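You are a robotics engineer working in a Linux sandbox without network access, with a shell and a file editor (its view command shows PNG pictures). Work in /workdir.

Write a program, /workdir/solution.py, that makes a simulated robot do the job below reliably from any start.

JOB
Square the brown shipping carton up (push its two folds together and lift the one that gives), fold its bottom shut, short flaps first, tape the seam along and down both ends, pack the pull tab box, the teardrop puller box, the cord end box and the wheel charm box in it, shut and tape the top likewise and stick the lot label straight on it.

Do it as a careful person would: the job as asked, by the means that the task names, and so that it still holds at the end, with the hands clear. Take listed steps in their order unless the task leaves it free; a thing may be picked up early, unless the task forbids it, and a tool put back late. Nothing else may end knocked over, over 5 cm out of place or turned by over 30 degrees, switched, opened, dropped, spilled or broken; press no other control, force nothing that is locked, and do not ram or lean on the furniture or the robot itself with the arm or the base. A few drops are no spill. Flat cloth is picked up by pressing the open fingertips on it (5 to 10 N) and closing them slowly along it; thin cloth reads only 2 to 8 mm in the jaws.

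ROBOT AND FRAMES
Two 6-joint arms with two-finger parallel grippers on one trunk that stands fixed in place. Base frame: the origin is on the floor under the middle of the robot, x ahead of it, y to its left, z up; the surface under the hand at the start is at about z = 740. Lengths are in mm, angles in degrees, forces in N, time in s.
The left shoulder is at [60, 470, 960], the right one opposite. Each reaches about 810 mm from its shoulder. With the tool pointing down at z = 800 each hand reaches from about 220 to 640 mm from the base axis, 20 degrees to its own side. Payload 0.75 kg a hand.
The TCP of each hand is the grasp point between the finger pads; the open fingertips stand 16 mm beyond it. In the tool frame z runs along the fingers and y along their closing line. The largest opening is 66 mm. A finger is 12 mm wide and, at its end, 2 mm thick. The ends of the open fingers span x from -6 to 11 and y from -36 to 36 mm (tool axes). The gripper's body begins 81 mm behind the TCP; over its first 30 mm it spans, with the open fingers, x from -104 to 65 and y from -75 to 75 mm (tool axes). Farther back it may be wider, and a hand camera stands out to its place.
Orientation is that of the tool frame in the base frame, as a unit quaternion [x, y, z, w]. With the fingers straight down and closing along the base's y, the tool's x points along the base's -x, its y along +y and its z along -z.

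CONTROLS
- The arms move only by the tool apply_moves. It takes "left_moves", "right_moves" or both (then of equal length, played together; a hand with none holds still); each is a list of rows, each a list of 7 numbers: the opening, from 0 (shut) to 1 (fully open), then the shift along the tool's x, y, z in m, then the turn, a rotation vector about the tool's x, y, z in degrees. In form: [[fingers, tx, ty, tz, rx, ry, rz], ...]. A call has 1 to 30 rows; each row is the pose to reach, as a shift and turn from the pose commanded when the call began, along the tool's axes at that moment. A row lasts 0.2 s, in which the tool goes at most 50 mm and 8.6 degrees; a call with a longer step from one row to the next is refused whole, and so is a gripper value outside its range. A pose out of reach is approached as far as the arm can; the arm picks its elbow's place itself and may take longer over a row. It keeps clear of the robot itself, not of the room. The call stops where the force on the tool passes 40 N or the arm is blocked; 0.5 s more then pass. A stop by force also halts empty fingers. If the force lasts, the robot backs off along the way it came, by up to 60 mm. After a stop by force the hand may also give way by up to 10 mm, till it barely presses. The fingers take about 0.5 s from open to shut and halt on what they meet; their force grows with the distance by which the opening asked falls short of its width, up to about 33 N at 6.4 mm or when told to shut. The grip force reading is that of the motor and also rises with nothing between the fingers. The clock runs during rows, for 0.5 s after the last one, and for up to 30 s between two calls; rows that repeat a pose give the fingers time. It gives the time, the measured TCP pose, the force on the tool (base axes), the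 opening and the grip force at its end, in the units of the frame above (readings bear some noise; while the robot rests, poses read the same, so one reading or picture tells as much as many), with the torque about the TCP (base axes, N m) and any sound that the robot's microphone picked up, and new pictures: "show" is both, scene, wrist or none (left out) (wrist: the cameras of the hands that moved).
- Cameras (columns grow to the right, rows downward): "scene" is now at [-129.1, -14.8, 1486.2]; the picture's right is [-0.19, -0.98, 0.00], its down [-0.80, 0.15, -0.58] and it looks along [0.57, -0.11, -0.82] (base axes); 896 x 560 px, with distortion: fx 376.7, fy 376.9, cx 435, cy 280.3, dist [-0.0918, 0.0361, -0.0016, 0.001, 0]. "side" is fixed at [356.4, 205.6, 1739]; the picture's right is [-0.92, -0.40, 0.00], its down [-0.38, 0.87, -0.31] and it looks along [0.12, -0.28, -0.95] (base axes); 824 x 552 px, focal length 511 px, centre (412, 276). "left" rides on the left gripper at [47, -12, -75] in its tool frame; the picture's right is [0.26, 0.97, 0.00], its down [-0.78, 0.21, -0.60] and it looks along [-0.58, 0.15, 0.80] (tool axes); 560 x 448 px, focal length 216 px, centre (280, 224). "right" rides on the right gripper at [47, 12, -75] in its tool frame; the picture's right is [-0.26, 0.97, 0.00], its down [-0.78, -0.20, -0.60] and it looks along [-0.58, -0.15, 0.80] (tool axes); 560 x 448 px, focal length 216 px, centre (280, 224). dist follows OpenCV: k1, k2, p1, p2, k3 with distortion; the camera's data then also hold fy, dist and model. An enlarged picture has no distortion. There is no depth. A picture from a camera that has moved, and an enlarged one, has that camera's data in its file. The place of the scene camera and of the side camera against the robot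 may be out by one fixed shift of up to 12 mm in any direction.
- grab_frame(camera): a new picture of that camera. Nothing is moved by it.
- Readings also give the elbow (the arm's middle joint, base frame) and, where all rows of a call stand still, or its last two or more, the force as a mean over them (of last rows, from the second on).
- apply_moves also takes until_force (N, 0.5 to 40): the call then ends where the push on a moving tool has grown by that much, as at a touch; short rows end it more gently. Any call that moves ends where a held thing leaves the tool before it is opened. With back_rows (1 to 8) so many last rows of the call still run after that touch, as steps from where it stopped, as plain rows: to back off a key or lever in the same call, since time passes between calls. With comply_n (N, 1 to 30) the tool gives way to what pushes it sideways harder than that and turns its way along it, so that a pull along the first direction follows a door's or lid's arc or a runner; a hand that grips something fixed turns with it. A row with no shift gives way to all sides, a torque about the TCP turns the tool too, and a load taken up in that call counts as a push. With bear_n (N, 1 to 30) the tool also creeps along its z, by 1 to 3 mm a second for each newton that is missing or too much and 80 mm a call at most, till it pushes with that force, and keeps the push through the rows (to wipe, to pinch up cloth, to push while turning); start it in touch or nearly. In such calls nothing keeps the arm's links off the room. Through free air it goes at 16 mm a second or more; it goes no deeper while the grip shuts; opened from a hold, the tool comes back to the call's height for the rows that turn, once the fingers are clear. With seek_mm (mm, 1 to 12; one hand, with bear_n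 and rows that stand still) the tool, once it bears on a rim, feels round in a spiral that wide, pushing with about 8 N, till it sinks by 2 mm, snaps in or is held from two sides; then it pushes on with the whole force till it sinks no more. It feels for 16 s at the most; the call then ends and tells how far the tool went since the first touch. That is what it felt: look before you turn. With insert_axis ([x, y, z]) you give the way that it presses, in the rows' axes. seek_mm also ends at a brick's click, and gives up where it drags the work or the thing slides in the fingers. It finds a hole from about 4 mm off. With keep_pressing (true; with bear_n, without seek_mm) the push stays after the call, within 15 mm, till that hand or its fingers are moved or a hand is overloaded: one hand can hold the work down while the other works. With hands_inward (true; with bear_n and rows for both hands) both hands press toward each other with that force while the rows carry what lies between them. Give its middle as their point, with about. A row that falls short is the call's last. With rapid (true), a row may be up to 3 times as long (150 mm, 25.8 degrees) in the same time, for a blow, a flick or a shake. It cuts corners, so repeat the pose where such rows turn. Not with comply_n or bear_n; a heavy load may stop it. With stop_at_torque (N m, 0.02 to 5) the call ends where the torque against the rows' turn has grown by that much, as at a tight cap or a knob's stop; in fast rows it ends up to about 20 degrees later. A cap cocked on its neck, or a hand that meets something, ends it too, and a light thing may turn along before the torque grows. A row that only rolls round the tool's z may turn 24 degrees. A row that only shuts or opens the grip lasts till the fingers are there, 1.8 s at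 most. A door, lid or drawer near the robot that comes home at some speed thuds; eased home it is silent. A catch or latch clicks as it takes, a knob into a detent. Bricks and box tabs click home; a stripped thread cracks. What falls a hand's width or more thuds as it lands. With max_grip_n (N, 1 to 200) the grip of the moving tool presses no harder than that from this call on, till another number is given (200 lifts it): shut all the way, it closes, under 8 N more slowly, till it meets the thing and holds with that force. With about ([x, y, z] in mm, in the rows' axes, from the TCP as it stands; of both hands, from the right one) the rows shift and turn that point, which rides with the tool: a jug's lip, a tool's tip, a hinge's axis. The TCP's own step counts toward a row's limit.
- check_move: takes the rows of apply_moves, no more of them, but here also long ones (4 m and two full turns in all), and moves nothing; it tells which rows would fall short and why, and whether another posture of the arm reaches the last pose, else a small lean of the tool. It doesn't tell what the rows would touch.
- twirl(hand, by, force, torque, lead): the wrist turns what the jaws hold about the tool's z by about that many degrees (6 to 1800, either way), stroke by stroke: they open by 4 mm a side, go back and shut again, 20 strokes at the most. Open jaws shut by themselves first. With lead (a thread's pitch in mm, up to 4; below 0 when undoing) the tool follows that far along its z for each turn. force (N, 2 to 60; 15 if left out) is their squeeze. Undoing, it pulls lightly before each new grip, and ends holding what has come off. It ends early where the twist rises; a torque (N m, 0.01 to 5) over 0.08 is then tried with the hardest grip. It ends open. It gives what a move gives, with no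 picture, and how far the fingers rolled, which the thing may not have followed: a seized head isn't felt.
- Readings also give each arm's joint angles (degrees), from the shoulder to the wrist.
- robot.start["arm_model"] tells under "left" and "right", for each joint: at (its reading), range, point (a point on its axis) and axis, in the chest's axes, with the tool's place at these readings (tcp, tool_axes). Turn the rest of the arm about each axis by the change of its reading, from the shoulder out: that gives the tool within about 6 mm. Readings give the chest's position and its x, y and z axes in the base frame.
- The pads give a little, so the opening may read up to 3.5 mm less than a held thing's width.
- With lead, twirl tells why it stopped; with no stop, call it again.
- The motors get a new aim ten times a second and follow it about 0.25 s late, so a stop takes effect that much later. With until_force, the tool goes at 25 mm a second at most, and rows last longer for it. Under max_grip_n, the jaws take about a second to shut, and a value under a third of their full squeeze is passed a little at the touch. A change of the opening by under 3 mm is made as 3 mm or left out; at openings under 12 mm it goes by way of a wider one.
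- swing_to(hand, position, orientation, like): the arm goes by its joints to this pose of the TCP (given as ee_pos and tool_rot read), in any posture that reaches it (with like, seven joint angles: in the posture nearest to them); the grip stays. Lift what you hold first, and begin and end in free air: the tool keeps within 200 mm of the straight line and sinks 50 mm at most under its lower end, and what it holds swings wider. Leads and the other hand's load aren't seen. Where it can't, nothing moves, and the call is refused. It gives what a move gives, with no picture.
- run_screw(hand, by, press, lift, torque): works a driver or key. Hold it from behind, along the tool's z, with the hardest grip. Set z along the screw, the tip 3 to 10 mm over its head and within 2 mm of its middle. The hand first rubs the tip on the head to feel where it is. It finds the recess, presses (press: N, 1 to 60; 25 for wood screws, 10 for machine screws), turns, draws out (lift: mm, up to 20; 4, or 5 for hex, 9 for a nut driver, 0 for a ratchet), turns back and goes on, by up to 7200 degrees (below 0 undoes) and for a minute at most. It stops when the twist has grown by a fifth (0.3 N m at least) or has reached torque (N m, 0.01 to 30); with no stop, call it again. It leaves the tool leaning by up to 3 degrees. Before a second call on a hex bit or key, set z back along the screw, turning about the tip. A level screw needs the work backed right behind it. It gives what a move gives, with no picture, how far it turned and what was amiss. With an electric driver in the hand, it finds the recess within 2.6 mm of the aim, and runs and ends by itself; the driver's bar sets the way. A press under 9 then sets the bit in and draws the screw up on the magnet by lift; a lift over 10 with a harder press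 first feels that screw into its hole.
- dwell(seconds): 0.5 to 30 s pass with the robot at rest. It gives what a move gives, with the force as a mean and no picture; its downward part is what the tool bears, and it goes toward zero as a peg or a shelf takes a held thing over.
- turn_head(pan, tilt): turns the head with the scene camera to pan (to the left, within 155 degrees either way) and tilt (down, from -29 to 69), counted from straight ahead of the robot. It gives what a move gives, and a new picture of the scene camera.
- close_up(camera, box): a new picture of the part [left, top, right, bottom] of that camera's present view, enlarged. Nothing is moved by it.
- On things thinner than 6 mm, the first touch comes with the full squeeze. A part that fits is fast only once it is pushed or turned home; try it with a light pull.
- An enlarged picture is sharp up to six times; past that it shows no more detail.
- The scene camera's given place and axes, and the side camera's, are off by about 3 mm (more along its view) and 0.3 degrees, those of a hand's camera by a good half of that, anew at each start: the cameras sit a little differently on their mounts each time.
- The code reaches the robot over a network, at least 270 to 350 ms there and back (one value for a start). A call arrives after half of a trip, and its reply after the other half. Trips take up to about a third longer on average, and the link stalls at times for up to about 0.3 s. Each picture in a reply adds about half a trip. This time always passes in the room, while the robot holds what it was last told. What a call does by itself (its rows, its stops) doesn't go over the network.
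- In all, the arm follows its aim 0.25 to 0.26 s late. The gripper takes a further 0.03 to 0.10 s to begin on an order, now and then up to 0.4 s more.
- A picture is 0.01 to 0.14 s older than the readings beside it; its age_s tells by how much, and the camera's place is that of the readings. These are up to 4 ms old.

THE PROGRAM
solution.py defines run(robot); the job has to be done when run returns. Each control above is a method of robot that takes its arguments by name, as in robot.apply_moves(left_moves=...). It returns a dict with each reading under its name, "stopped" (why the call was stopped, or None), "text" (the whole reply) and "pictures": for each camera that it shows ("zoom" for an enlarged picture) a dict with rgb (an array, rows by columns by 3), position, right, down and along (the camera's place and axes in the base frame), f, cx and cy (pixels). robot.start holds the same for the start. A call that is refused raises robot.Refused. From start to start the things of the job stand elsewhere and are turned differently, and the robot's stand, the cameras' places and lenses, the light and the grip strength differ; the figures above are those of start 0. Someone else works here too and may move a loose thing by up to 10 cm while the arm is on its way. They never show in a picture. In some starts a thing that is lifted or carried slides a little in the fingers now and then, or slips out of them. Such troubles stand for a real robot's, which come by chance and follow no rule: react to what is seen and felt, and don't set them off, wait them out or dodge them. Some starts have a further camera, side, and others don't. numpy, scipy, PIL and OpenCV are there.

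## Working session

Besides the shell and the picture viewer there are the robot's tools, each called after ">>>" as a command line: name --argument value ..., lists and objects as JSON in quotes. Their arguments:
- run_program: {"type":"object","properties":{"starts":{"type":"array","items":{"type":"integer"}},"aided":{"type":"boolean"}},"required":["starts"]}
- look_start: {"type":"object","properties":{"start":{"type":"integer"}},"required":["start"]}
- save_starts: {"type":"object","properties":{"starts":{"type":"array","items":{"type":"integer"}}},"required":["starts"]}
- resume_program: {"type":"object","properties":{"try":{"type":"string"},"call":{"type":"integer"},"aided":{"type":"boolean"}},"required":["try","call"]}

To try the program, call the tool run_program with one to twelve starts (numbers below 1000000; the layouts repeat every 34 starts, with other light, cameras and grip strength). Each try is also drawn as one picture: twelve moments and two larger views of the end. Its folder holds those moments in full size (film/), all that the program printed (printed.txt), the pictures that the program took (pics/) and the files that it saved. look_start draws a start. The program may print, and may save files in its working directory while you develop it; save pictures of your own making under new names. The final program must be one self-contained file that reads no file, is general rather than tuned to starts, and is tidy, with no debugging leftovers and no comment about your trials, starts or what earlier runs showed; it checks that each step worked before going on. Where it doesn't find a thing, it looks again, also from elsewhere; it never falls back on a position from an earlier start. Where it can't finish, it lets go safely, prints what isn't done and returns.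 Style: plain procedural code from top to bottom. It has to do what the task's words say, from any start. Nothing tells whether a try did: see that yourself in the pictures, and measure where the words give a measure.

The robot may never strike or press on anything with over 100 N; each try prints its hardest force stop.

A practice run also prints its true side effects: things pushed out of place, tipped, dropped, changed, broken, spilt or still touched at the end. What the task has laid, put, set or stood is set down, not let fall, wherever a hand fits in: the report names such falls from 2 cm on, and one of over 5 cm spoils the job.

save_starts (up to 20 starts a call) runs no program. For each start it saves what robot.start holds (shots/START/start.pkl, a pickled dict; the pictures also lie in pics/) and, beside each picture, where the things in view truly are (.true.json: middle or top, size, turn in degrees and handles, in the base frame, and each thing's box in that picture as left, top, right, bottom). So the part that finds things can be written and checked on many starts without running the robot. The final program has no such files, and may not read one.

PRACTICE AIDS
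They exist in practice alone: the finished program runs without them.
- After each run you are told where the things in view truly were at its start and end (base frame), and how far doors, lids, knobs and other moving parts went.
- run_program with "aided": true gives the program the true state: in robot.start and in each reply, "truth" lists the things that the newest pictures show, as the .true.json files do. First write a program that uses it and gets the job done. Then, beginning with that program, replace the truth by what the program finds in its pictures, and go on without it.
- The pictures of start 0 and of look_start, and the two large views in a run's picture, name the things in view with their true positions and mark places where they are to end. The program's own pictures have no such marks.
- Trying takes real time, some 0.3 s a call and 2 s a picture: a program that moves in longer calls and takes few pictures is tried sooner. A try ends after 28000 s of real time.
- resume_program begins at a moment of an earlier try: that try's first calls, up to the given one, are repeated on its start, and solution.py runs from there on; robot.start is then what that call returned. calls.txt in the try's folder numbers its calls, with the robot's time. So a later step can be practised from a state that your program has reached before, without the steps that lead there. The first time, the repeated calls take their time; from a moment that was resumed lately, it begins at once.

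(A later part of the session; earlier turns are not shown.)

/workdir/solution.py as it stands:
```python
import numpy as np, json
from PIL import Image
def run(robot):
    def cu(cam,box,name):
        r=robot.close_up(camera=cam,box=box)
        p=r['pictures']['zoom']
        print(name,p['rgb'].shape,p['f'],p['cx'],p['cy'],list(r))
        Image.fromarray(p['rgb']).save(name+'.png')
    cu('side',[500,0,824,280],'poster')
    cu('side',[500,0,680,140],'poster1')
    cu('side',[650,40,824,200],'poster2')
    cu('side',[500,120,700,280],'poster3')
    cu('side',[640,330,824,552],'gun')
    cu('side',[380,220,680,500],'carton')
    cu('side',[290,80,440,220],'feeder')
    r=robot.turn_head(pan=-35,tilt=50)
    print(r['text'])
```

>>> run_program --starts '[4]'

```text
start 4: the program ran to its end; ended at 7 s after 8 calls; force stops 0; side effects: none; picture: runs/004_start4/film.png
truly, at the start (base frame, mm): brown shipping carton middle [439.0, -120.0, 742.0], turned -91.0 degrees; pull tab box middle [327.0, 118.0, 757.0], turned 171.0 degrees; brown shipping carton inside top [399.0, -120.0, 818.0], turned -91.0 degrees; teardrop puller box middle [356.0, 240.0, 757.0], turned 120.0 degrees; cord end box middle [472.0, 70.0, 757.0], turned 18.0 degrees; wheel charm box middle [484.0, 258.0, 757.0], turned -24.0 degrees; lot label middle [587.0, 166.0, 815.0], turned -90.0 degrees; brown shipping carton left bottom flap middle [359.0, -84.0, 748.0], turned to 0.0 degrees (shut 90.0, open 0.0); brown shipping carton front bottom flap middle [355.0, -119.0, 742.0], turned to 0.0 degrees (shut 90.0, open 0.0); label feeder middle [613.0, 167.0, 777.0], turned -90.0 degrees; brown shipping carton left wall middle [439.0, -85.0, 748.0], turned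 to 2.0 degrees (shut 90.0, open 0.0); brown shipping carton back bottom flap middle [354.0, -269.0, 751.0], turned to 0.0 degrees (shut 90.0, open 0.0); brown shipping carton left top flap middle [519.0, -86.0, 748.0], turned to 0.0 degrees (shut 90.0, open 0.0); brown shipping carton front top flap middle [523.0, -121.0, 742.0], turned to 0.0 degrees (shut 90.0, open 0.0); brown shipping carton back wall middle [437.0, -270.0, 751.0], turned to 178.0 degrees (shut 90.0, open 0.0)
truly, at the end (base frame, mm): brown shipping carton middle [439.0, -120.0, 742.0], turned -91.0 degrees; pull tab box middle [327.0, 118.0, 757.0], turned 171.0 degrees; brown shipping carton inside top [399.0, -120.0, 818.0], turned -91.0 degrees; teardrop puller box middle [356.0, 240.0, 757.0], turned 120.0 degrees; cord end box middle [472.0, 70.0, 757.0], turned 18.0 degrees; wheel charm box middle [484.0, 258.0, 757.0], turned -24.0 degrees; lot label middle [587.0, 166.0, 815.0], turned -90.0 degrees; brown shipping carton left bottom flap middle [359.0, -84.0, 748.0], turned to 0.0 degrees (shut 90.0, open 0.0); brown shipping carton front bottom flap middle [355.0, -119.0, 742.0], turned to 0.0 degrees (shut 90.0, open 0.0); label feeder middle [613.0, 167.0, 777.0], turned -90.0 degrees; brown shipping carton left wall middle [439.0, -85.0, 748.0], turned to 2.0 degrees (shut 90.0, open 0.0); brown shipping carton back bottom flap middle [354.0, -269.0, 751.0], turned to 0.0 degrees (shut 90.0, open 0.0); brown shipping carton left top flap middle [519.0, -86.0, 748.0], turned to 0.0 degrees (shut 90.0, open 0.0); brown shipping carton front top flap middle [523.0, -121.0, 742.0], turned to 0.0 degrees (shut 90.0, open 0.0); brown shipping carton back wall middle [437.0, -270.0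, 751.0], turned to 178.0 degrees (shut 90.0, open 0.0)
truly, parts that move: brown shipping carton left bottom flap turns from 90 (shut) to 0 (open) degrees: 0 at the start, 0 to 0 on the way, 0 at the end; brown shipping carton front bottom flap turns from 90 (shut) to 0 (open) degrees: 0 at the start, 0 to 0 on the way, 0 at the end; brown shipping carton left wall turns from 90 (shut) to 0 (open) degrees: 2 at the start, 2 to 2 on the way, 2 at the end; brown shipping carton back bottom flap turns from 90 (shut) to 0 (open) degrees: 0 at the start, 0 to 0 on the way, 0 at the end; brown shipping carton left top flap turns from 90 (shut) to 0 (open) degrees: 0 at the start, 0 to 0 on the way, 0 at the end; brown shipping carton front top flap turns from 90 (shut) to 0 (open) degrees: 0 at the start, 0 to 0 on the way, 0 at the end; brown shipping carton back wall turns from 90 (shut) to 0 (open) degrees: 178 at the start, 178 to 178 on the way, 178 at the end
poster (552, 824, 3) 1390.2 11.8 544.1 ['stopped', 'text', '1.97 times; it has an f, cx and cy of its own', 'pictures']
poster1 (552, 824, 3) 2780.4 -289.8 1088.2 ['stopped', 'text', '3.94 times; it has an f, cx and cy of its own', 'pictures']
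poster2 (552, 824, 3) 2432.8 -597.4 814.2 ['stopped', 'text', '3.45 times; it has an f, cx and cy of its own', 'pictures']
poster3 (552, 824, 3) 2432.8 -236.6 538.2 ['stopped', 'text', '3.45 times; it has an f, cx and cy of its own', 'pictures']
gun (552, 824, 3) 1753.4 -200.4 -134.3 ['stopped', 'text', '2.49 times; it has an f, cx and cy of its own', 'pictures']
carton (552, 824, 3) 1390.2 179.4 110.4 ['stopped', 'text', '1.97 times; it has an f, cx and cy of its own', 'pictures']
feeder (552, 824, 3) 2780.4 597.3 772.8 ['stopped', 'text', '3.94 times; it has an f, cx and cy of its own', 'pictures']
time: 7.0
left_ee_pos: [359.3, 213.5, 1014.6]
left_tool_rot: [0.001, 1.0, 0.006, -0.004]
left_wrist_force: [0.6, -0.3, -0.3]
left_torque: [0.07, -0.05, -0.02]
left_gripper_width: 66.0
left_gripper_force: 0.0
left_joint angles: [40.7, 7.7, 0.0, 89.0, -0.1, 84.1, 40.5]
left_elbow: [135.1, 404.9, 1249.0]
right_ee_pos: [284.6, -47.8, 1074.0]
right_tool_rot: [-0.003, 1.0, -0.007, -0.004]
right_wrist_force: [-4.3, -8.1, -3.4]
right_torque: [0.23, -0.14, 0.01]
right_gripper_width: 66.0
right_gripper_force: 0.0
right_joint angles: [61.9, 27.3, 0.0, 48.3, 0.1, 105.3, 61.7]
right_elbow: [150.1, -301.9, 1198.9]
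chest position: [0.0, 0.1, 960.0]
chest axes: [[1.0, 0.0, 0.0], [0.0, 1.0, 0.0], [0.0, 0.0, 1.0]]
head pan, tilt: [-35.0, 50.0]
```

```bash
cd /workdir; ls runs/004_start4; cat runs/004_start4/calls.txt; python3 - <<'E'
from PIL import Image
d='runs/004_start4/'
M=Image.new('RGB',(1648,1104))
for i,n in enumerate(['poster1','poster2','poster3','gun']): M.paste(Image.open(d+n+'.png'),((i%2)*824,(i//2)*552))
M.save('v/a.png')
M=Image.new('RGB',(1648,552))
for i,n in enumerate(['carton','feeder']): M.paste(Image.open(d+n+'.png'),((i%2)*824,(i//2)*552))
M.save('v/b.png')
E
```

```text
calls.txt
carton.png
feeder.png
film
film.png
gun.png
pics
poster.png
poster1.png
poster2.png
poster3.png
printed.txt
solution.py
1 0.2 s close_up
2 1.1 s close_up
3 1.9 s close_up
4 2.6 s close_up
5 3.4 s close_up
6 4.1 s close_up
7 4.9 s close_up
8 7.0 s turn_head
```

View /workdir/v/a.png

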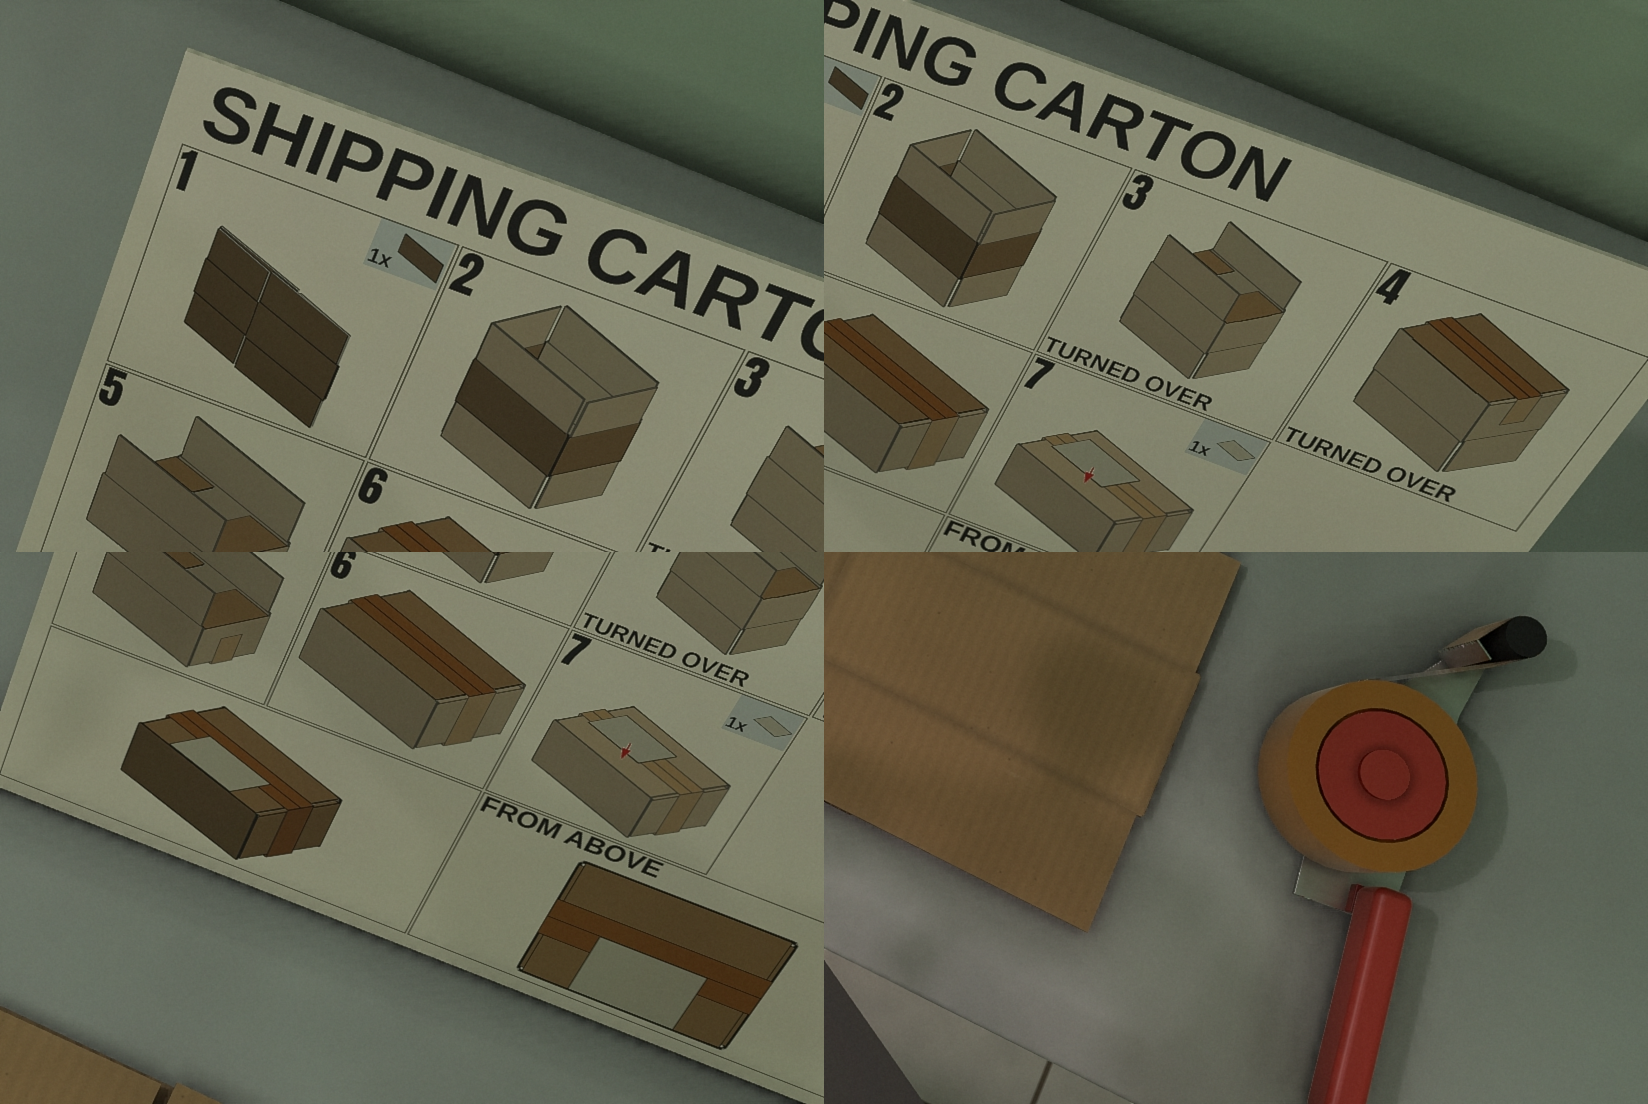

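View /workdir/v/b.png

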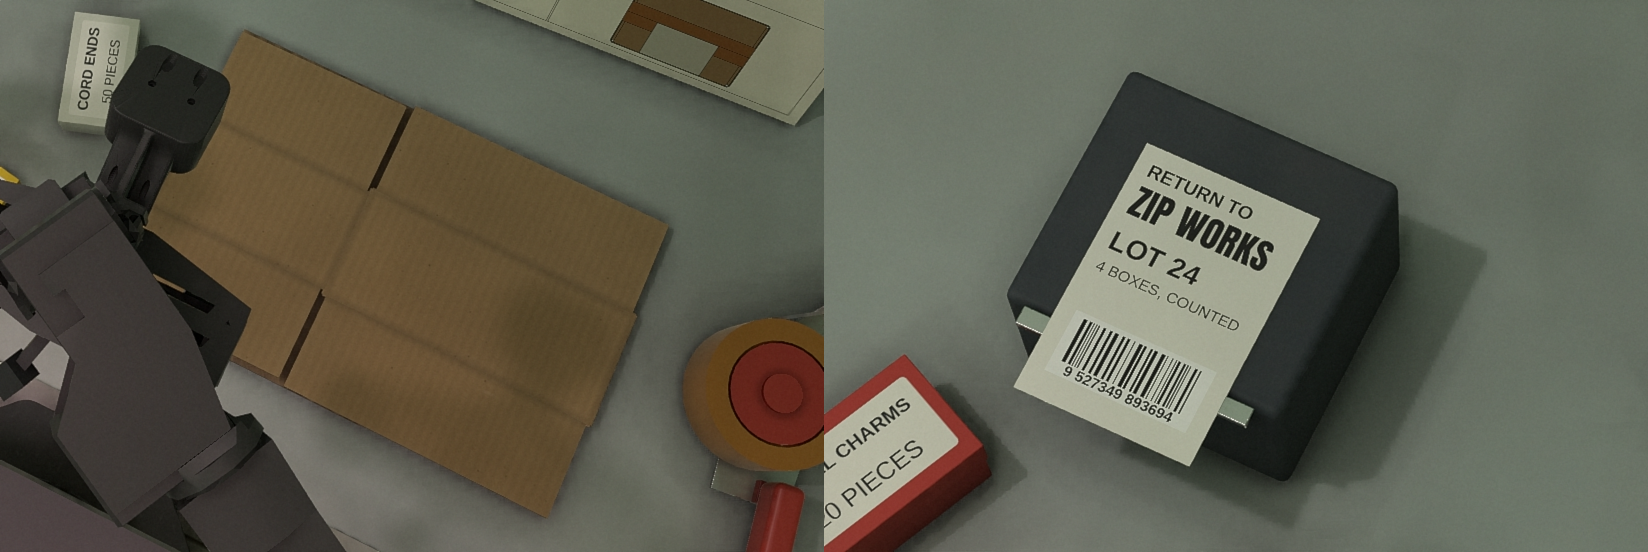

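```bash
cd /workdir; mkdir -p dev; cat > dev/lib0.py <<'E'
import numpy as np, json, cv2
from PIL import Image
from scipy.spatial.transform import Rotation as Rot
np.set_printoptions(precision=1, suppress=True, linewidth=200)
def A(*a): return np.array(a if len(a)>1 else a[0], float)
def unit(v): v=A(v); return v/np.linalg.norm(v)
def rv(v): return Rot.from_rotvec(np.radians(A(v))).as_matrix()
def rvec(R): return np.degrees(Rot.from_matrix(R).as_rotvec())
def frame(z,y):
    z=unit(z); y=A(y); y=unit(y-z*(y@z)); return np.column_stack([np.cross(y,z),y,z])
DOWN=frame([0,0,-1],[0,1,0])
S={}
def note(r):
    if 'left_ee_pos' in r:
        S['last']=r
        for h in ('left','right'):
            S[h]['mp']=A(r[h+'_ee_pos']); S[h]['mR']=Rot.from_quat(r[h+'_tool_rot']).as_matrix(); S[h]['F']=A(r[h+'_wrist_force'])
    if r.get('truth'): S['truth']={t['name'].replace('brown shipping carton','C'):t for t in r['truth']}
    return r
def init(robot):
    S['robot']=robot
    for h in ('left','right'): S[h]={}
    note(robot.start)
    for h in ('left','right'):
        S[h].update(p=S[h]['mp'].copy(),R=S[h]['mR'].copy(),g=robot.start[h+'_gripper_width']/66)
def rep(h,tag=''):
    s=S[h]; r=S['last']
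    print(f"{tag} t={r['time']} {h[0]} cmd {s['p']} err {s['mp']-s['p']} rot {rvec(s['mR']@s['R'].T)} F {s['F']} w {r[h+'_gripper_width']} gf {r[h+'_gripper_force']} J {A(r[h+'_joint angles'])[[0,1,3,4,5,6]]} stop {r['stopped']}")
def path(**kw):
    """left=[(p,R,g),...] absolute rows"""
    robot=S['robot']; tr={h:kw.pop(h) for h in ('left','right') if kw.get(h) is not None}
    kw.pop('left',0); kw.pop('right',0)
    n=max(len(v) for v in tr.values()); show=kw.pop('show',None)
    for i in range(0,n,30):
        a={}
        for h,v in tr.items():
            s=S[h]; v=(v+[v[-1]]*n)[i:min(n,i+30)]
            a[h+'_moves']=[[float(g)]+list(map(float,s['R'].T@(p-s['p'])/1000))+list(map(float,rvec(s['R'].T@R))) for p,R,g in v]
            s['p'],s['R'],s['g']=v[-1]
        if show and i+30>=n: a['show']=show
        r=note(robot.apply_moves(**a,**kw))
        if r['stopped']: print('STOP',r['stopped']); break
    return r
def line(h,p=None,R=None,g=None,step=30,ang=7,n=None,start=None):
    s=S[h]; p0,R0,g0=start or (s['p'],s['R'],s['g'])
    p=p0 if p is None else A(p); R=R0 if R is None else R; g=g0 if g is None else g
    w=rvec(R0.T@R)
    n=n or int(max(1,np.ceil(np.linalg.norm(p-p0)/step),np.ceil(np.linalg.norm(w)/ang)))
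    return [(p0+(p-p0)*k/n,R0@rv(w*k/n),g) for k in range(1,n+1)]
def go(h,p=None,R=None,g=None,step=30,ang=7,**kw):
    return path(**{h:line(h,p,R,g,step,ang)},**kw)
def proj(c,P):
    d=np.atleast_2d(A(P))-c['position']; x=d@c['right']/(d@c['along']); y=d@c['down']/(d@c['along'])
    if c.get('dist') is not None:
        k1,k2,p1,p2,k3=c['dist']; r2=x*x+y*y; k=1+r2*(k1+r2*(k2+r2*k3))
        x,y=x*k+2*p1*x*y+p2*(r2+2*x*x),y*k+p1*(r2+2*y*y)+2*p2*x*y
    return np.column_stack([c['cx']+c['f']*x,c['cy']+c.get('fy',c['f'])*y])
def snap(cam,name,P=None,size=300):
    robot=S['robot']
    if P is None:
        p=robot.grab_frame(camera=cam)['pictures'][cam]
    else:
        c=S.get('cam_'+cam) if cam in('side',) else None
        if c is None: c=S['cam_'+cam]=robot.grab_frame(camera=cam)['pictures'][cam]
        u,v=proj(c,P)[0]; H,W=c['rgb'].shape[:2]; hw=min(W/2,c['f']*size/2/np.linalg.norm(A(P)-c['position'])); hh=hw*H/W
        u=np.clip(u,hw,W-hw); v=np.clip(v,hh,H-hh)
        p=robot.close_up(camera=cam,box=[int(u-hw),int(v-hh),int(u+hw),int(v+hh)])['pictures']['zoom']
    Image.fromarray(p['rgb']).save(name+'.png')
    json.dump({k:(np.asarray(v).tolist()) for k,v in p.items() if k!='rgb'},open(name+'.json','w'))
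    return p
E
cat > dev/mont.py <<'E'
import sys
from PIL import Image, ImageDraw
# usage: mont.py out cols width files...
out,cols,W=sys.argv[1],int(sys.argv[2]),int(sys.argv[3]); fs=sys.argv[4:]
ims=[Image.open(f).convert('RGB') for f in fs]
H=max(int(im.height*W/im.width) for im in ims); rows=(len(ims)+cols-1)//cols
M=Image.new('RGB',(W*cols,H*rows))
for i,(im,f) in enumerate(zip(ims,fs)):
    im=im.resize((W,int(im.height*W/im.width)),Image.LANCZOS); ImageDraw.Draw(im).text((3,3),f.split('/')[-1][:-4],fill=(255,255,0)); M.paste(im,((i%cols)*W,(i//cols)*H))
M.save(out)
E
python3 - <<'E'
import pickle,numpy as np
st=pickle.load(open('/workdir/shots/4/start.pkl','rb')); c=st['pictures']['side']
def bp(u,v,z):
    d=c['along']+c['right']*(u-c['cx'])/c['f']+c['down']*(v-c['cy'])/c['f']; return c['position']+d*(z-c['position'][2])/d[2]
k=824/640;kv=552/400
for n,(u,v,z) in dict(roll=(1198-640,702-400,795),roller=(1240-640,659-400,795),hend=(1190-640,795-400,775)).items(): print(n,bp(u*k,v*kv,z))
E
cat > dev/e1.py <<'E'
def run(robot):
    init(robot)
    r=go('right',[330,-430,960]); print(r['text']); rep('right')
    print(robot.check_move(right_moves=[[1,0,0,0.1,0,0,0],[1,-0.5,0,0.1,0,0,0]]))
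    G=[480,-490,770]
    snap('right','g0',[440,-490,770],420)
    go('right',[470,-490,880]); rep('right')
    snap('right','g1',[540,-490,770],200)
    go('right',[560,-400,850],rv([0,0,-90])@DOWN); rep('right')
    snap('right','g2',[545,-490,770],200)
    go('right',[560,-400,900]);go('right',[540,-580,900],rv([0,0,0])@DOWN);go('right',[540,-580,850],rv([0,0,90])@DOWN); rep('right')
    snap('right','g3',[545,-490,770],200)
    go('right',[540,-580,950]);
E
cat dev/lib0.py dev/e1.py > solution.py
```

```text
roll [ 472.70704621 -487.19205052  795.        ]
roller [ 586.92793013 -529.21000781  795.        ]
hend [ 306.1395629 -540.1637326  775.       ]
```

```bash
cd /workdir; sed -i 's/\[540,-490,770\]/[570,-520,770]/; s/\[545,-490,770\]/[570,-520,770]/; s/\[470,-490,880\]/[500,-510,880]/; s/\[560,-400,850\]/[580,-440,850]/; s/\[560,-400,900\]/[580,-440,920]/; s/\[540,-580,900\]/[570,-600,920]/; s/\[540,-580,850\]/[570,-600,850]/; s/\[540,-580,950\]/[570,-600,950]/' dev/e1.py; cat dev/lib0.py dev/e1.py > solution.py
```

```text
(no output)
```

>>> run_program --starts '[4]'

```text
start 4: the program ran to its end; ended at 24 s after 16 calls; force stops 0; side effects: none; picture: runs/005_start4/film.png
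truly, at the start (base frame, mm): brown shipping carton middle [439.0, -120.0, 742.0], turned -91.0 degrees; pull tab box middle [327.0, 118.0, 757.0], turned 171.0 degrees; brown shipping carton inside top [399.0, -120.0, 818.0], turned -91.0 degrees; teardrop puller box middle [356.0, 240.0, 757.0], turned 120.0 degrees; cord end box middle [472.0, 70.0, 757.0], turned 18.0 degrees; wheel charm box middle [484.0, 258.0, 757.0], turned -24.0 degrees; lot label middle [587.0, 166.0, 815.0], turned -90.0 degrees; brown shipping carton left bottom flap middle [359.0, -84.0, 748.0], turned to 0.0 degrees (shut 90.0, open 0.0); brown shipping carton front bottom flap middle [355.0, -119.0, 742.0], turned to 0.0 degrees (shut 90.0, open 0.0); label feeder middle [613.0, 167.0, 777.0], turned -90.0 degrees; brown shipping carton left wall middle [439.0, -85.0, 748.0], turned to 2.0 degrees (shut 90.0, open 0.0); brown shipping carton back bottom flap middle [354.0, -269.0, 751.0], turned to 0.0 degrees (shut 90.0, open 0.0); brown shipping carton left top flap middle [519.0, -86.0, 748.0], turned to 0.0 degrees (shut 90.0, open 0.0); brown shipping carton front top flap middle [523.0, -121.0, 742.0], turned to 0.0 degrees (shut 90.0, open 0.0); brown shipping carton back wall middle [437.0, -270.0, 751.0], turned to 178.0 degrees (shut 90.0, open 0.0)
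truly, at the end (base frame, mm): brown shipping carton middle [439.0, -120.0, 742.0], turned -91.0 degrees; pull tab box middle [327.0, 118.0, 757.0], turned 171.0 degrees; brown shipping carton inside top [399.0, -120.0, 818.0], turned -91.0 degrees; teardrop puller box middle [356.0, 240.0, 757.0], turned 120.0 degrees; cord end box middle [472.0, 70.0, 757.0], turned 18.0 degrees; wheel charm box middle [484.0, 258.0, 757.0], turned -24.0 degrees; lot label middle [587.0, 166.0, 815.0], turned -90.0 degrees; red tape gun middle [430.0, -498.0, 769.0], turned 6.0 degrees; brown shipping carton right top flap middle [517.0, -306.0, 744.0], turned to -0.0 degrees (shut 90.0, open 0.0); label feeder middle [613.0, 167.0, 777.0], turned -90.0 degrees; brown shipping carton right wall middle [437.0, -305.0, 744.0], turned to 2.0 degrees (shut 90.0, open 0.0); brown shipping carton back top flap middle [521.0, -271.0, 751.0], turned to 0.0 degrees (shut 90.0, open 0.0); brown shipping carton back wall middle [437.0, -270.0, 751.0], turned to 178.0 degrees (shut 90.0, open 0.0); brown shipping carton left bottom flap middle [359.0, -84.0, 748.0], turned to 0.0 degrees (shut 90.0, open 0.0); brown shipping carton left wall middle [439.0, -85.0, 748.0], turned to 2.0 degrees (shut 90.0, open 0.0); brown shipping carton back bottom flap middle [354.0, -269.0, 751.0], turned to 0.0 degrees (shut 90.0, open 0.0)
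truly, parts that move: brown shipping carton left bottom flap turns from 90 (shut) to 0 (open) degrees: 0 at the start, 0 to 0 on the way, 0 at the end; brown shipping carton front bottom flap turns from 90 (shut) to 0 (open) degrees: 0 at the start, 0 to 0 on the way, 0 at the end; brown shipping carton left wall turns from 90 (shut) to 0 (open) degrees: 2 at the start, 2 to 2 on the way, 2 at the end; brown shipping carton back bottom flap turns from 90 (shut) to 0 (open) degrees: 0 at the start, 0 to 0 on the way, 0 at the end; brown shipping carton left top flap turns from 90 (shut) to 0 (open) degrees: 0 at the start, 0 to 0 on the way, 0 at the end; brown shipping carton front top flap turns from 90 (shut) to 0 (open) degrees: 0 at the start, 0 to 0 on the way, 0 at the end; brown shipping carton back wall turns from 90 (shut) to 0 (open) degrees: 178 at the start, 178 to 178 on the way, 178 at the end; brown shipping carton back top flap turns from 90 (shut) to 0 (open) degrees: 0 at the start, 0 to 0 on the way, 0 at the end
time: 3.5
left_ee_pos: [359.2, 213.5, 1014.5]
left_tool_rot: [0.001, 1.0, 0.006, -0.004]
left_wrist_force: [0.1, 0.4, -0.7]
left_torque: [-0.08, 0.03, -0.01]
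left_gripper_width: 66.0
left_gripper_force: 0.0
left_joint angles: [40.7, 7.7, 0.0, 89.0, -0.1, 84.1, 40.5]
left_elbow: [135.1, 404.9, 1249.0]
right_ee_pos: [329.0, -427.8, 957.4]
right_tool_rot: [-0.002, 1.0, -0.001, -0.009]
right_wrist_force: [8.4, 0.8, 2.0]
right_torque: [-0.11, 0.27, 0.02]
right_gripper_width: 66.0
right_gripper_force: 0.0
right_joint angles: [8.8, -11.9, 0.0, 123.1, 0.1, 69.8, 8.5]
right_elbow: [56.9, -470.9, 1265.9]
right joints allow a turn about the tool's z of: [160.0, -180.0]
chest position: [0.0, 0.1, 960.0]
chest axes: [[1.0, 0.0, 0.0], [0.0, 1.0, 0.0], [0.0, 0.0, 1.0]]
head pan, tilt: [-2.5, 52.0]
 t=3.5 r cmd [ 330. -430.  960.] err [-1.   2.2 -2.6] rot [ 0.7  0.6 -0.1] F [8.4 0.8 2. ] w 66.0 gf 0.0 J [  8.8 -11.9 123.1   0.1  69.8   8.5] stop None
{'stopped': None, 'text': 'right hand would fall short: row 2 (row 2: the arm is stretched; short by 175.0 mm and 0.0 degrees; no clear posture reaches the last pose from here)', 'right hand would fall short': 'row 2 (row 2: the arm is stretched; short by 175.0 mm and 0.0 degrees; no clear posture reaches the last pose from here)', 'pictures': {}}
 t=7.2 r cmd [ 500. -510.  880.] err [-3.2  3.5 -3.9] rot [ 1.   0.3 -0.2] F [-11.1   1.3  -0.3] w 66.0 gf 0.1 J [-4.8 23.4 93.6  0.1 63.9 -5.1] stop None
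 t=11.7 r cmd [ 580. -440.  850.] err [-3.4  2.8 -2.7] rot [1.  0.2 0.1] F [-14.6  -1.2  -0.4] w 66.0 gf 0.0 J [ 3.3 39.7 70.9  1.1 69.5 92.8] stop None
 t=21.2 r cmd [ 570. -600.  850.] err [-1.   3.3 -3.5] rot [ 1.4  0.1 -0.3] F [-5.3  1.   1.3] w 66.0 gf 0.1 J [ -14.5   41.4   68.     1.4   71.1 -104.7] stop None
```

```bash
cd /workdir; d=runs/005_start4; python3 dev/mont.py v/a.png 2 760 $d/g0.png $d/g1.png $d/g2.png $d/g3.png
```

```text
(no output)
```

View /workdir/v/a.png

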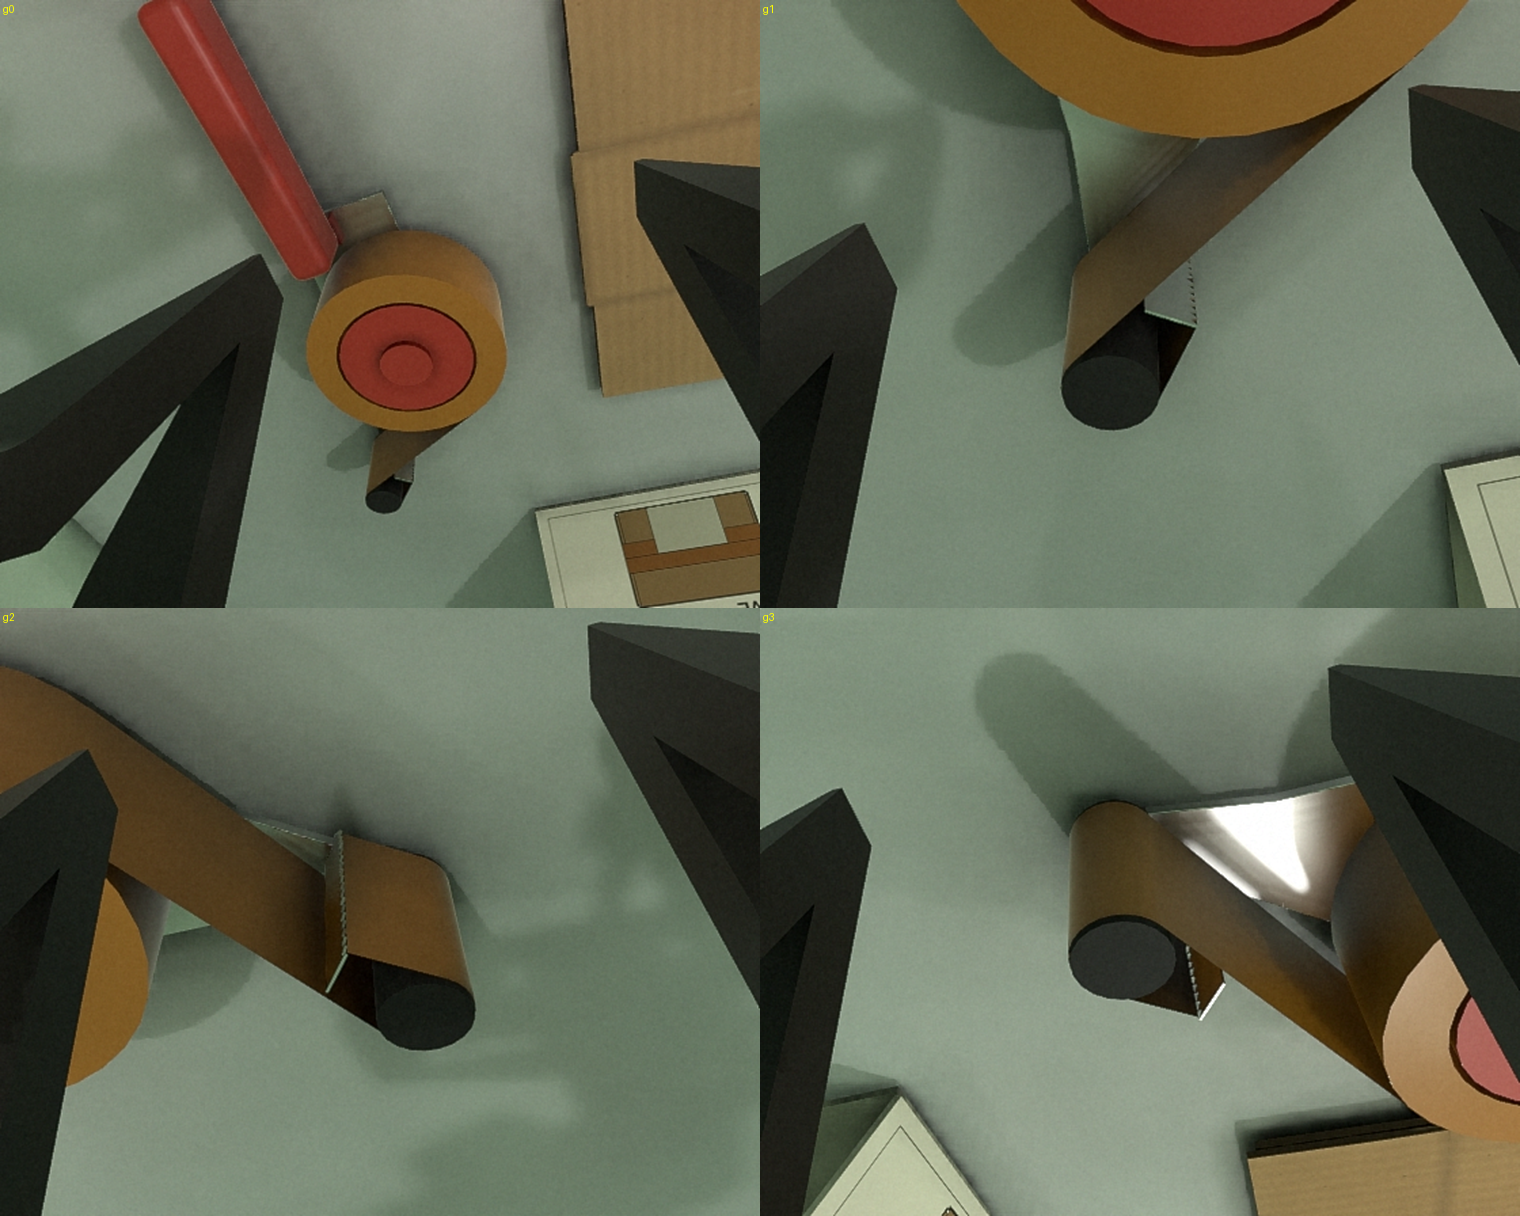

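```bash
cd /workdir; cat > dev/rect.py <<'E'
import sys; sys.path.insert(0,'/workdir/dev')
from lib0 import *
def load(path):
    c={k:(np.array(v) if isinstance(v,list) else v) for k,v in json.load(open(path+'.json')).items()}
    c['rgb']=np.array(Image.open(path+'.png').convert('RGB')); return c
def rect(c,o,ex,ey,xr,yr,s=3,grid=20):
    xs=np.arange(xr[0],xr[1],1/s); ys=np.arange(yr[1],yr[0],-1/s)
    X,Y=np.meshgrid(xs,ys); P=A(o)+X.reshape(-1,1)*A(ex)+Y.reshape(-1,1)*A(ey)
    uv=proj(c,P).reshape(X.shape+(2,)).astype(np.float32)-0.5
    im=cv2.remap(c['rgb'],uv[...,0],uv[...,1],cv2.INTER_CUBIC)
    if grid:
        ov=im.copy()
        for x in range(int(np.ceil(xr[0]/grid)*grid),int(xr[1]),grid):
            u=int((x-xr[0])*s); cv2.line(ov,(u,0),(u,im.shape[0]),(0,255,255),1); cv2.putText(im,str(x),(u+1,10),0,.35,(255,255,0),1); cv2.putText(ov,str(x),(u+1,10),0,.35,(255,255,0),1)
        for y in range(int(np.ceil(yr[0]/grid)*grid),int(yr[1]),grid):
            v=int((yr[1]-y)*s); cv2.line(ov,(0,v),(im.shape[1],v),(0,255,255),1); cv2.putText(im,str(y),(0,v-1),0,.35,(255,255,0),1); cv2.putText(ov,str(y),(0,v-1),0,.35,(255,255,0),1)
        im=cv2.addWeighted(im,.75,ov,.25,0)
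    return im
E
python3 - <<'E'
import sys; sys.path.insert(0,'/workdir/dev')
from rect import *
R=rv([0,0,6]); ims=[]
for f,z in [('runs/004_start4/pics/005_zoom',796),('runs/005_start4/g0',796),('runs/005_start4/g0',780),('runs/005_start4/g1',795)]:
    ims.append(rect(load(f),[430,-498,z],R[:,0],R[:,1],(-180,180),(-80,80),2.2))
Image.fromarray(np.vstack([np.hstack(ims[:2]),np.hstack(ims[2:])])).save('v/a.png')
E
```

```text
(no output)
```

View /workdir/v/a.png

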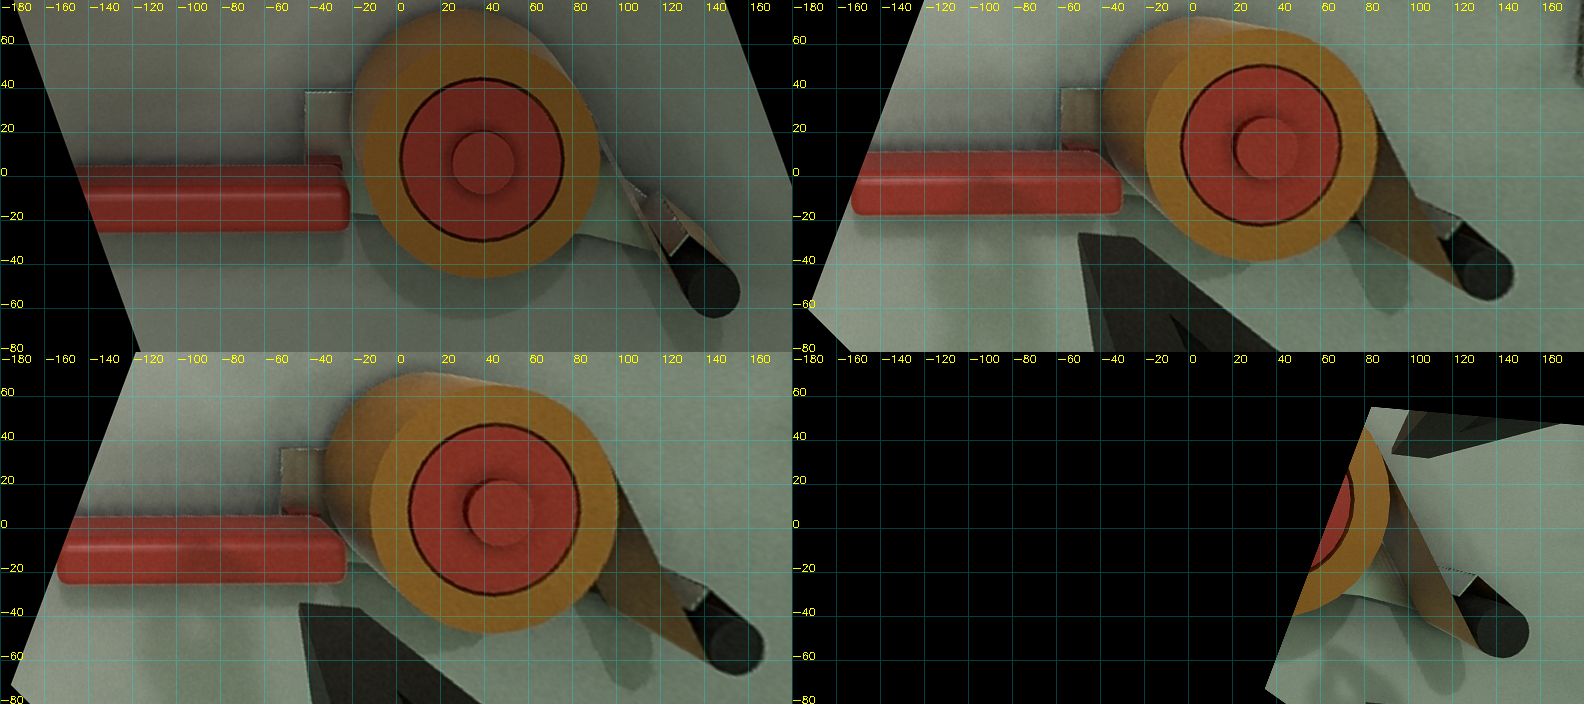

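```bash
cd /workdir
cat > dev/kin.py <<'E'
def fk(h,q):
    m=S['model'][h]; R=np.eye(3); t=np.zeros(3); pts=[]; axs=[]
    for k,j in enumerate((0,1,3,4,5,6)):
        a=unit(m['axis'][j]); c=A(m['point'][j]); pts.append(R@c+t+[0,0,960]); axs.append(R@a)
        Q=rv(a*(q[k]-m['at'][j])); t=R@(c-Q@c)+t; R=R@Q
    return R@A(m['tcp'])+t+[0,0,960],R@A(m['tool_axes']).T,A(pts),A(axs)
def ik(h,p,R,q):
    q=A(q).copy(); lim=A([S['model'][h]['range'][j] for j in (0,1,3,4,5,6)])
    for it in range(80):
        p1,R1,pts,axs=fk(h,q); e=np.r_[A(p)-p1,np.radians(rvec(R@R1.T))*200]
        if np.linalg.norm(e)<.2: break
        J=np.vstack([np.cross(axs,p1-pts).T,axs.T*200])
        d=np.degrees(J.T@np.linalg.solve(J@J.T+100*np.eye(6),e)); q=np.clip(q+d*min(1,15/np.abs(d).max()),lim[:,0],lim[:,1])
    return q,np.linalg.norm(e)
E
cat > dev/e2.py <<'E'
def run(robot):
    init(robot)
    robot.turn_head(pan=-20,tilt=45)
    c=robot.grab_frame(camera='scene')['pictures']['scene']
    P=A(400,-200,1050); v=unit(P-c['position'])
    go('left',[250,400,1050])
    z=unit(np.cross(v,[1,-.3,0])); z=z if z[1]>0 else -z
    z=unit(np.cross(v,np.cross([0.2,1,-0.3],v)))
    R=frame(z,-v)
    go('right',P,R); rep('right'); snap('scene','h0',P-80*z,380); print(S['right']['mp'].tolist(),S['right']['mR'].tolist())
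    R=frame(z,np.cross(z,-v))
    go('right',P,R); rep('right'); snap('scene','h1',P-80*z,380); print(S['right']['mp'].tolist(),S['right']['mR'].tolist())
    go('right',g=0); rep('right'); snap('scene','h2',P-40*z,200); print(S['right']['mp'].tolist(),S['right']['mR'].tolist())
    snap('right','h3')
E
cat dev/lib0.py dev/e2.py > solution.py
```

```text
(no output)
```

>>> run_program --starts '[4]'

```text
start 4: the program ran to its end; ended at 17 s after 13 calls; force stops 0; side effects: none; picture: runs/006_start4/film.png
truly, at the start (base frame, mm): brown shipping carton middle [439.0, -120.0, 742.0], turned -91.0 degrees; pull tab box middle [327.0, 118.0, 757.0], turned 171.0 degrees; brown shipping carton inside top [399.0, -120.0, 818.0], turned -91.0 degrees; teardrop puller box middle [356.0, 240.0, 757.0], turned 120.0 degrees; cord end box middle [472.0, 70.0, 757.0], turned 18.0 degrees; wheel charm box middle [484.0, 258.0, 757.0], turned -24.0 degrees; lot label middle [587.0, 166.0, 815.0], turned -90.0 degrees; brown shipping carton left bottom flap middle [359.0, -84.0, 748.0], turned to 0.0 degrees (shut 90.0, open 0.0); brown shipping carton front bottom flap middle [355.0, -119.0, 742.0], turned to 0.0 degrees (shut 90.0, open 0.0); label feeder middle [613.0, 167.0, 777.0], turned -90.0 degrees; brown shipping carton left wall middle [439.0, -85.0, 748.0], turned to 2.0 degrees (shut 90.0, open 0.0); brown shipping carton back bottom flap middle [354.0, -269.0, 751.0], turned to 0.0 degrees (shut 90.0, open 0.0); brown shipping carton left top flap middle [519.0, -86.0, 748.0], turned to 0.0 degrees (shut 90.0, open 0.0); brown shipping carton front top flap middle [523.0, -121.0, 742.0], turned to 0.0 degrees (shut 90.0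, open 0.0); brown shipping carton back wall middle [437.0, -270.0, 751.0], turned to 178.0 degrees (shut 90.0, open 0.0)
truly, at the end (base frame, mm): brown shipping carton middle [439.0, -120.0, 742.0], turned -91.0 degrees; pull tab box middle [327.0, 118.0, 757.0], turned 171.0 degrees; brown shipping carton inside top [399.0, -120.0, 818.0], turned -91.0 degrees; teardrop puller box middle [356.0, 240.0, 757.0], turned 120.0 degrees; cord end box middle [472.0, 70.0, 757.0], turned 18.0 degrees; wheel charm box middle [484.0, 258.0, 757.0], turned -24.0 degrees; lot label middle [587.0, 166.0, 815.0], turned -90.0 degrees; brown shipping carton back bottom flap middle [354.0, -269.0, 751.0], turned to 0.0 degrees (shut 90.0, open 0.0); brown shipping carton back wall middle [437.0, -270.0, 751.0], turned to 178.0 degrees (shut 90.0, open 0.0); brown shipping carton front bottom flap middle [355.0, -119.0, 742.0], turned to 0.0 degrees (shut 90.0, open 0.0); brown shipping carton left bottom flap middle [359.0, -84.0, 748.0], turned to 0.0 degrees (shut 90.0, open 0.0); brown shipping carton left wall middle [439.0, -85.0, 748.0], turned to 2.0 degrees (shut 90.0, open 0.0); brown shipping carton back top flap middle [521.0, -271.0, 751.0], turned to 0.0 degrees (shut 90.0, open 0.0); brown shipping carton front top flap middle [523.0, -121.0, 742.0], turned to 0.0 degrees (shut 90.0, open 0.0); brown shipping carton left top flap middle [519.0, -86.0, 748.0], turned to 0.0 degrees (shut 90.0, open 0.0); red tape gun middle [430.0, -498.0, 769.0], turned 6.0 degrees
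truly, parts that move: brown shipping carton left bottom flap turns from 90 (shut) to 0 (open) degrees: 0 at the start, 0 to 0 on the way, 0 at the end; brown shipping carton front bottom flap turns from 90 (shut) to 0 (open) degrees: 0 at the start, 0 to 0 on the way, 0 at the end; brown shipping carton left wall turns from 90 (shut) to 0 (open) degrees: 2 at the start, 2 to 2 on the way, 2 at the end; brown shipping carton back bottom flap turns from 90 (shut) to 0 (open) degrees: 0 at the start, 0 to 0 on the way, 0 at the end; brown shipping carton left top flap turns from 90 (shut) to 0 (open) degrees: 0 at the start, 0 to 0 on the way, 0 at the end; brown shipping carton front top flap turns from 90 (shut) to 0 (open) degrees: 0 at the start, 0 to 0 on the way, 0 at the end; brown shipping carton back wall turns from 90 (shut) to 0 (open) degrees: 178 at the start, 178 to 178 on the way, 178 at the end; brown shipping carton back top flap turns from 90 (shut) to 0 (open) degrees: 0 at the start, 0 to 0 on the way, 0 at the end
 t=8.1 r cmd [ 400. -200. 1050.] err [-0.7 -0.3  2.3] rot [ 0.3  0.1 -0.2] F [-2.  -0.4  3.3] w 66.0 gf 0.1 J [ 13.7   2.2 120.3  90.   65.7 -79.5] stop None
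[399.3, -200.3, 1052.3] [[-0.6679537220100464, -0.7338715564769285, 0.12357331365248697], [-0.08264355367280785, 0.23816724119137106, 0.9677016111692802], [-0.73959980279152, 0.6361673551962734, -0.21973444858128877]]
 t=12.8 r cmd [ 400. -200. 1050.] err [-1.4 -0.3  1.3] rot [ 0.6 -0.   0.2] F [1.8 0.2 0.8] w 66.0 gf 0.1 J [ 13.6   2.5 120.4  90.4  66.3   9.8] stop None
[398.6, -200.3, 1051.3] [[-0.7365834440734773, 0.6661047166802154, 0.1172575640767971], [0.2293435884206306, 0.0828896228235688, 0.9698096869378624], [0.6362753714919371, 0.7412380298153464, -0.213821969844684]]
 t=15.4 r cmd [ 400. -200. 1050.] err [-1.6 -0.5  0.8] rot [0.7 0.2 0.1] F [-2.5  0.7  0.6] w 0.0 gf 26.2 J [ 13.5   2.5 120.6  90.5  66.3   9.8] stop None
[398.4, -200.5, 1050.8] [[-0.7344811925678582, 0.6683885888974028, 0.1174481672732074], [0.22903833110923935, 0.08123578263766218, 0.9700217474376235], [0.638810473181828, 0.7393628620988376, -0.21275276144441413]]
```

```bash
cd /workdir; python3 - <<'E'
import sys; sys.path.insert(0,'/workdir/dev')
from rect import *
L=[l for l in open('runs/006_start4/printed.txt') if l.startswith('[')]
ps=[eval(l.replace('] [[','],[[')) for l in L]
d='runs/006_start4/'
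a=[]
for i,(ax,xr,yr,s) in enumerate([(0,(-220,30),(-120,90),3),(1,(-220,30),(-105,105),3),(1,(-110,30),(-55,55),5.35)]):
    p,R=A(ps[i][0]),A(ps[i][1])
    a.append(rect(load(d+f'h{i}'),p,R[:,2],R[:,ax],xr,yr,s))
M=np.zeros((1230,1500,3),np.uint8)
M[:630,:750]=a[0]; M[:630,750:]=a[1]; M[630:630+a[2].shape[0],:a[2].shape[1]]=a[2]
M[630:630+448,800:1360]=load(d+'h3')['rgb']
Image.fromarray((255*(M/255)**.6).astype(np.uint8)).save('v/a.png')
E
```

```text
(no output)
```

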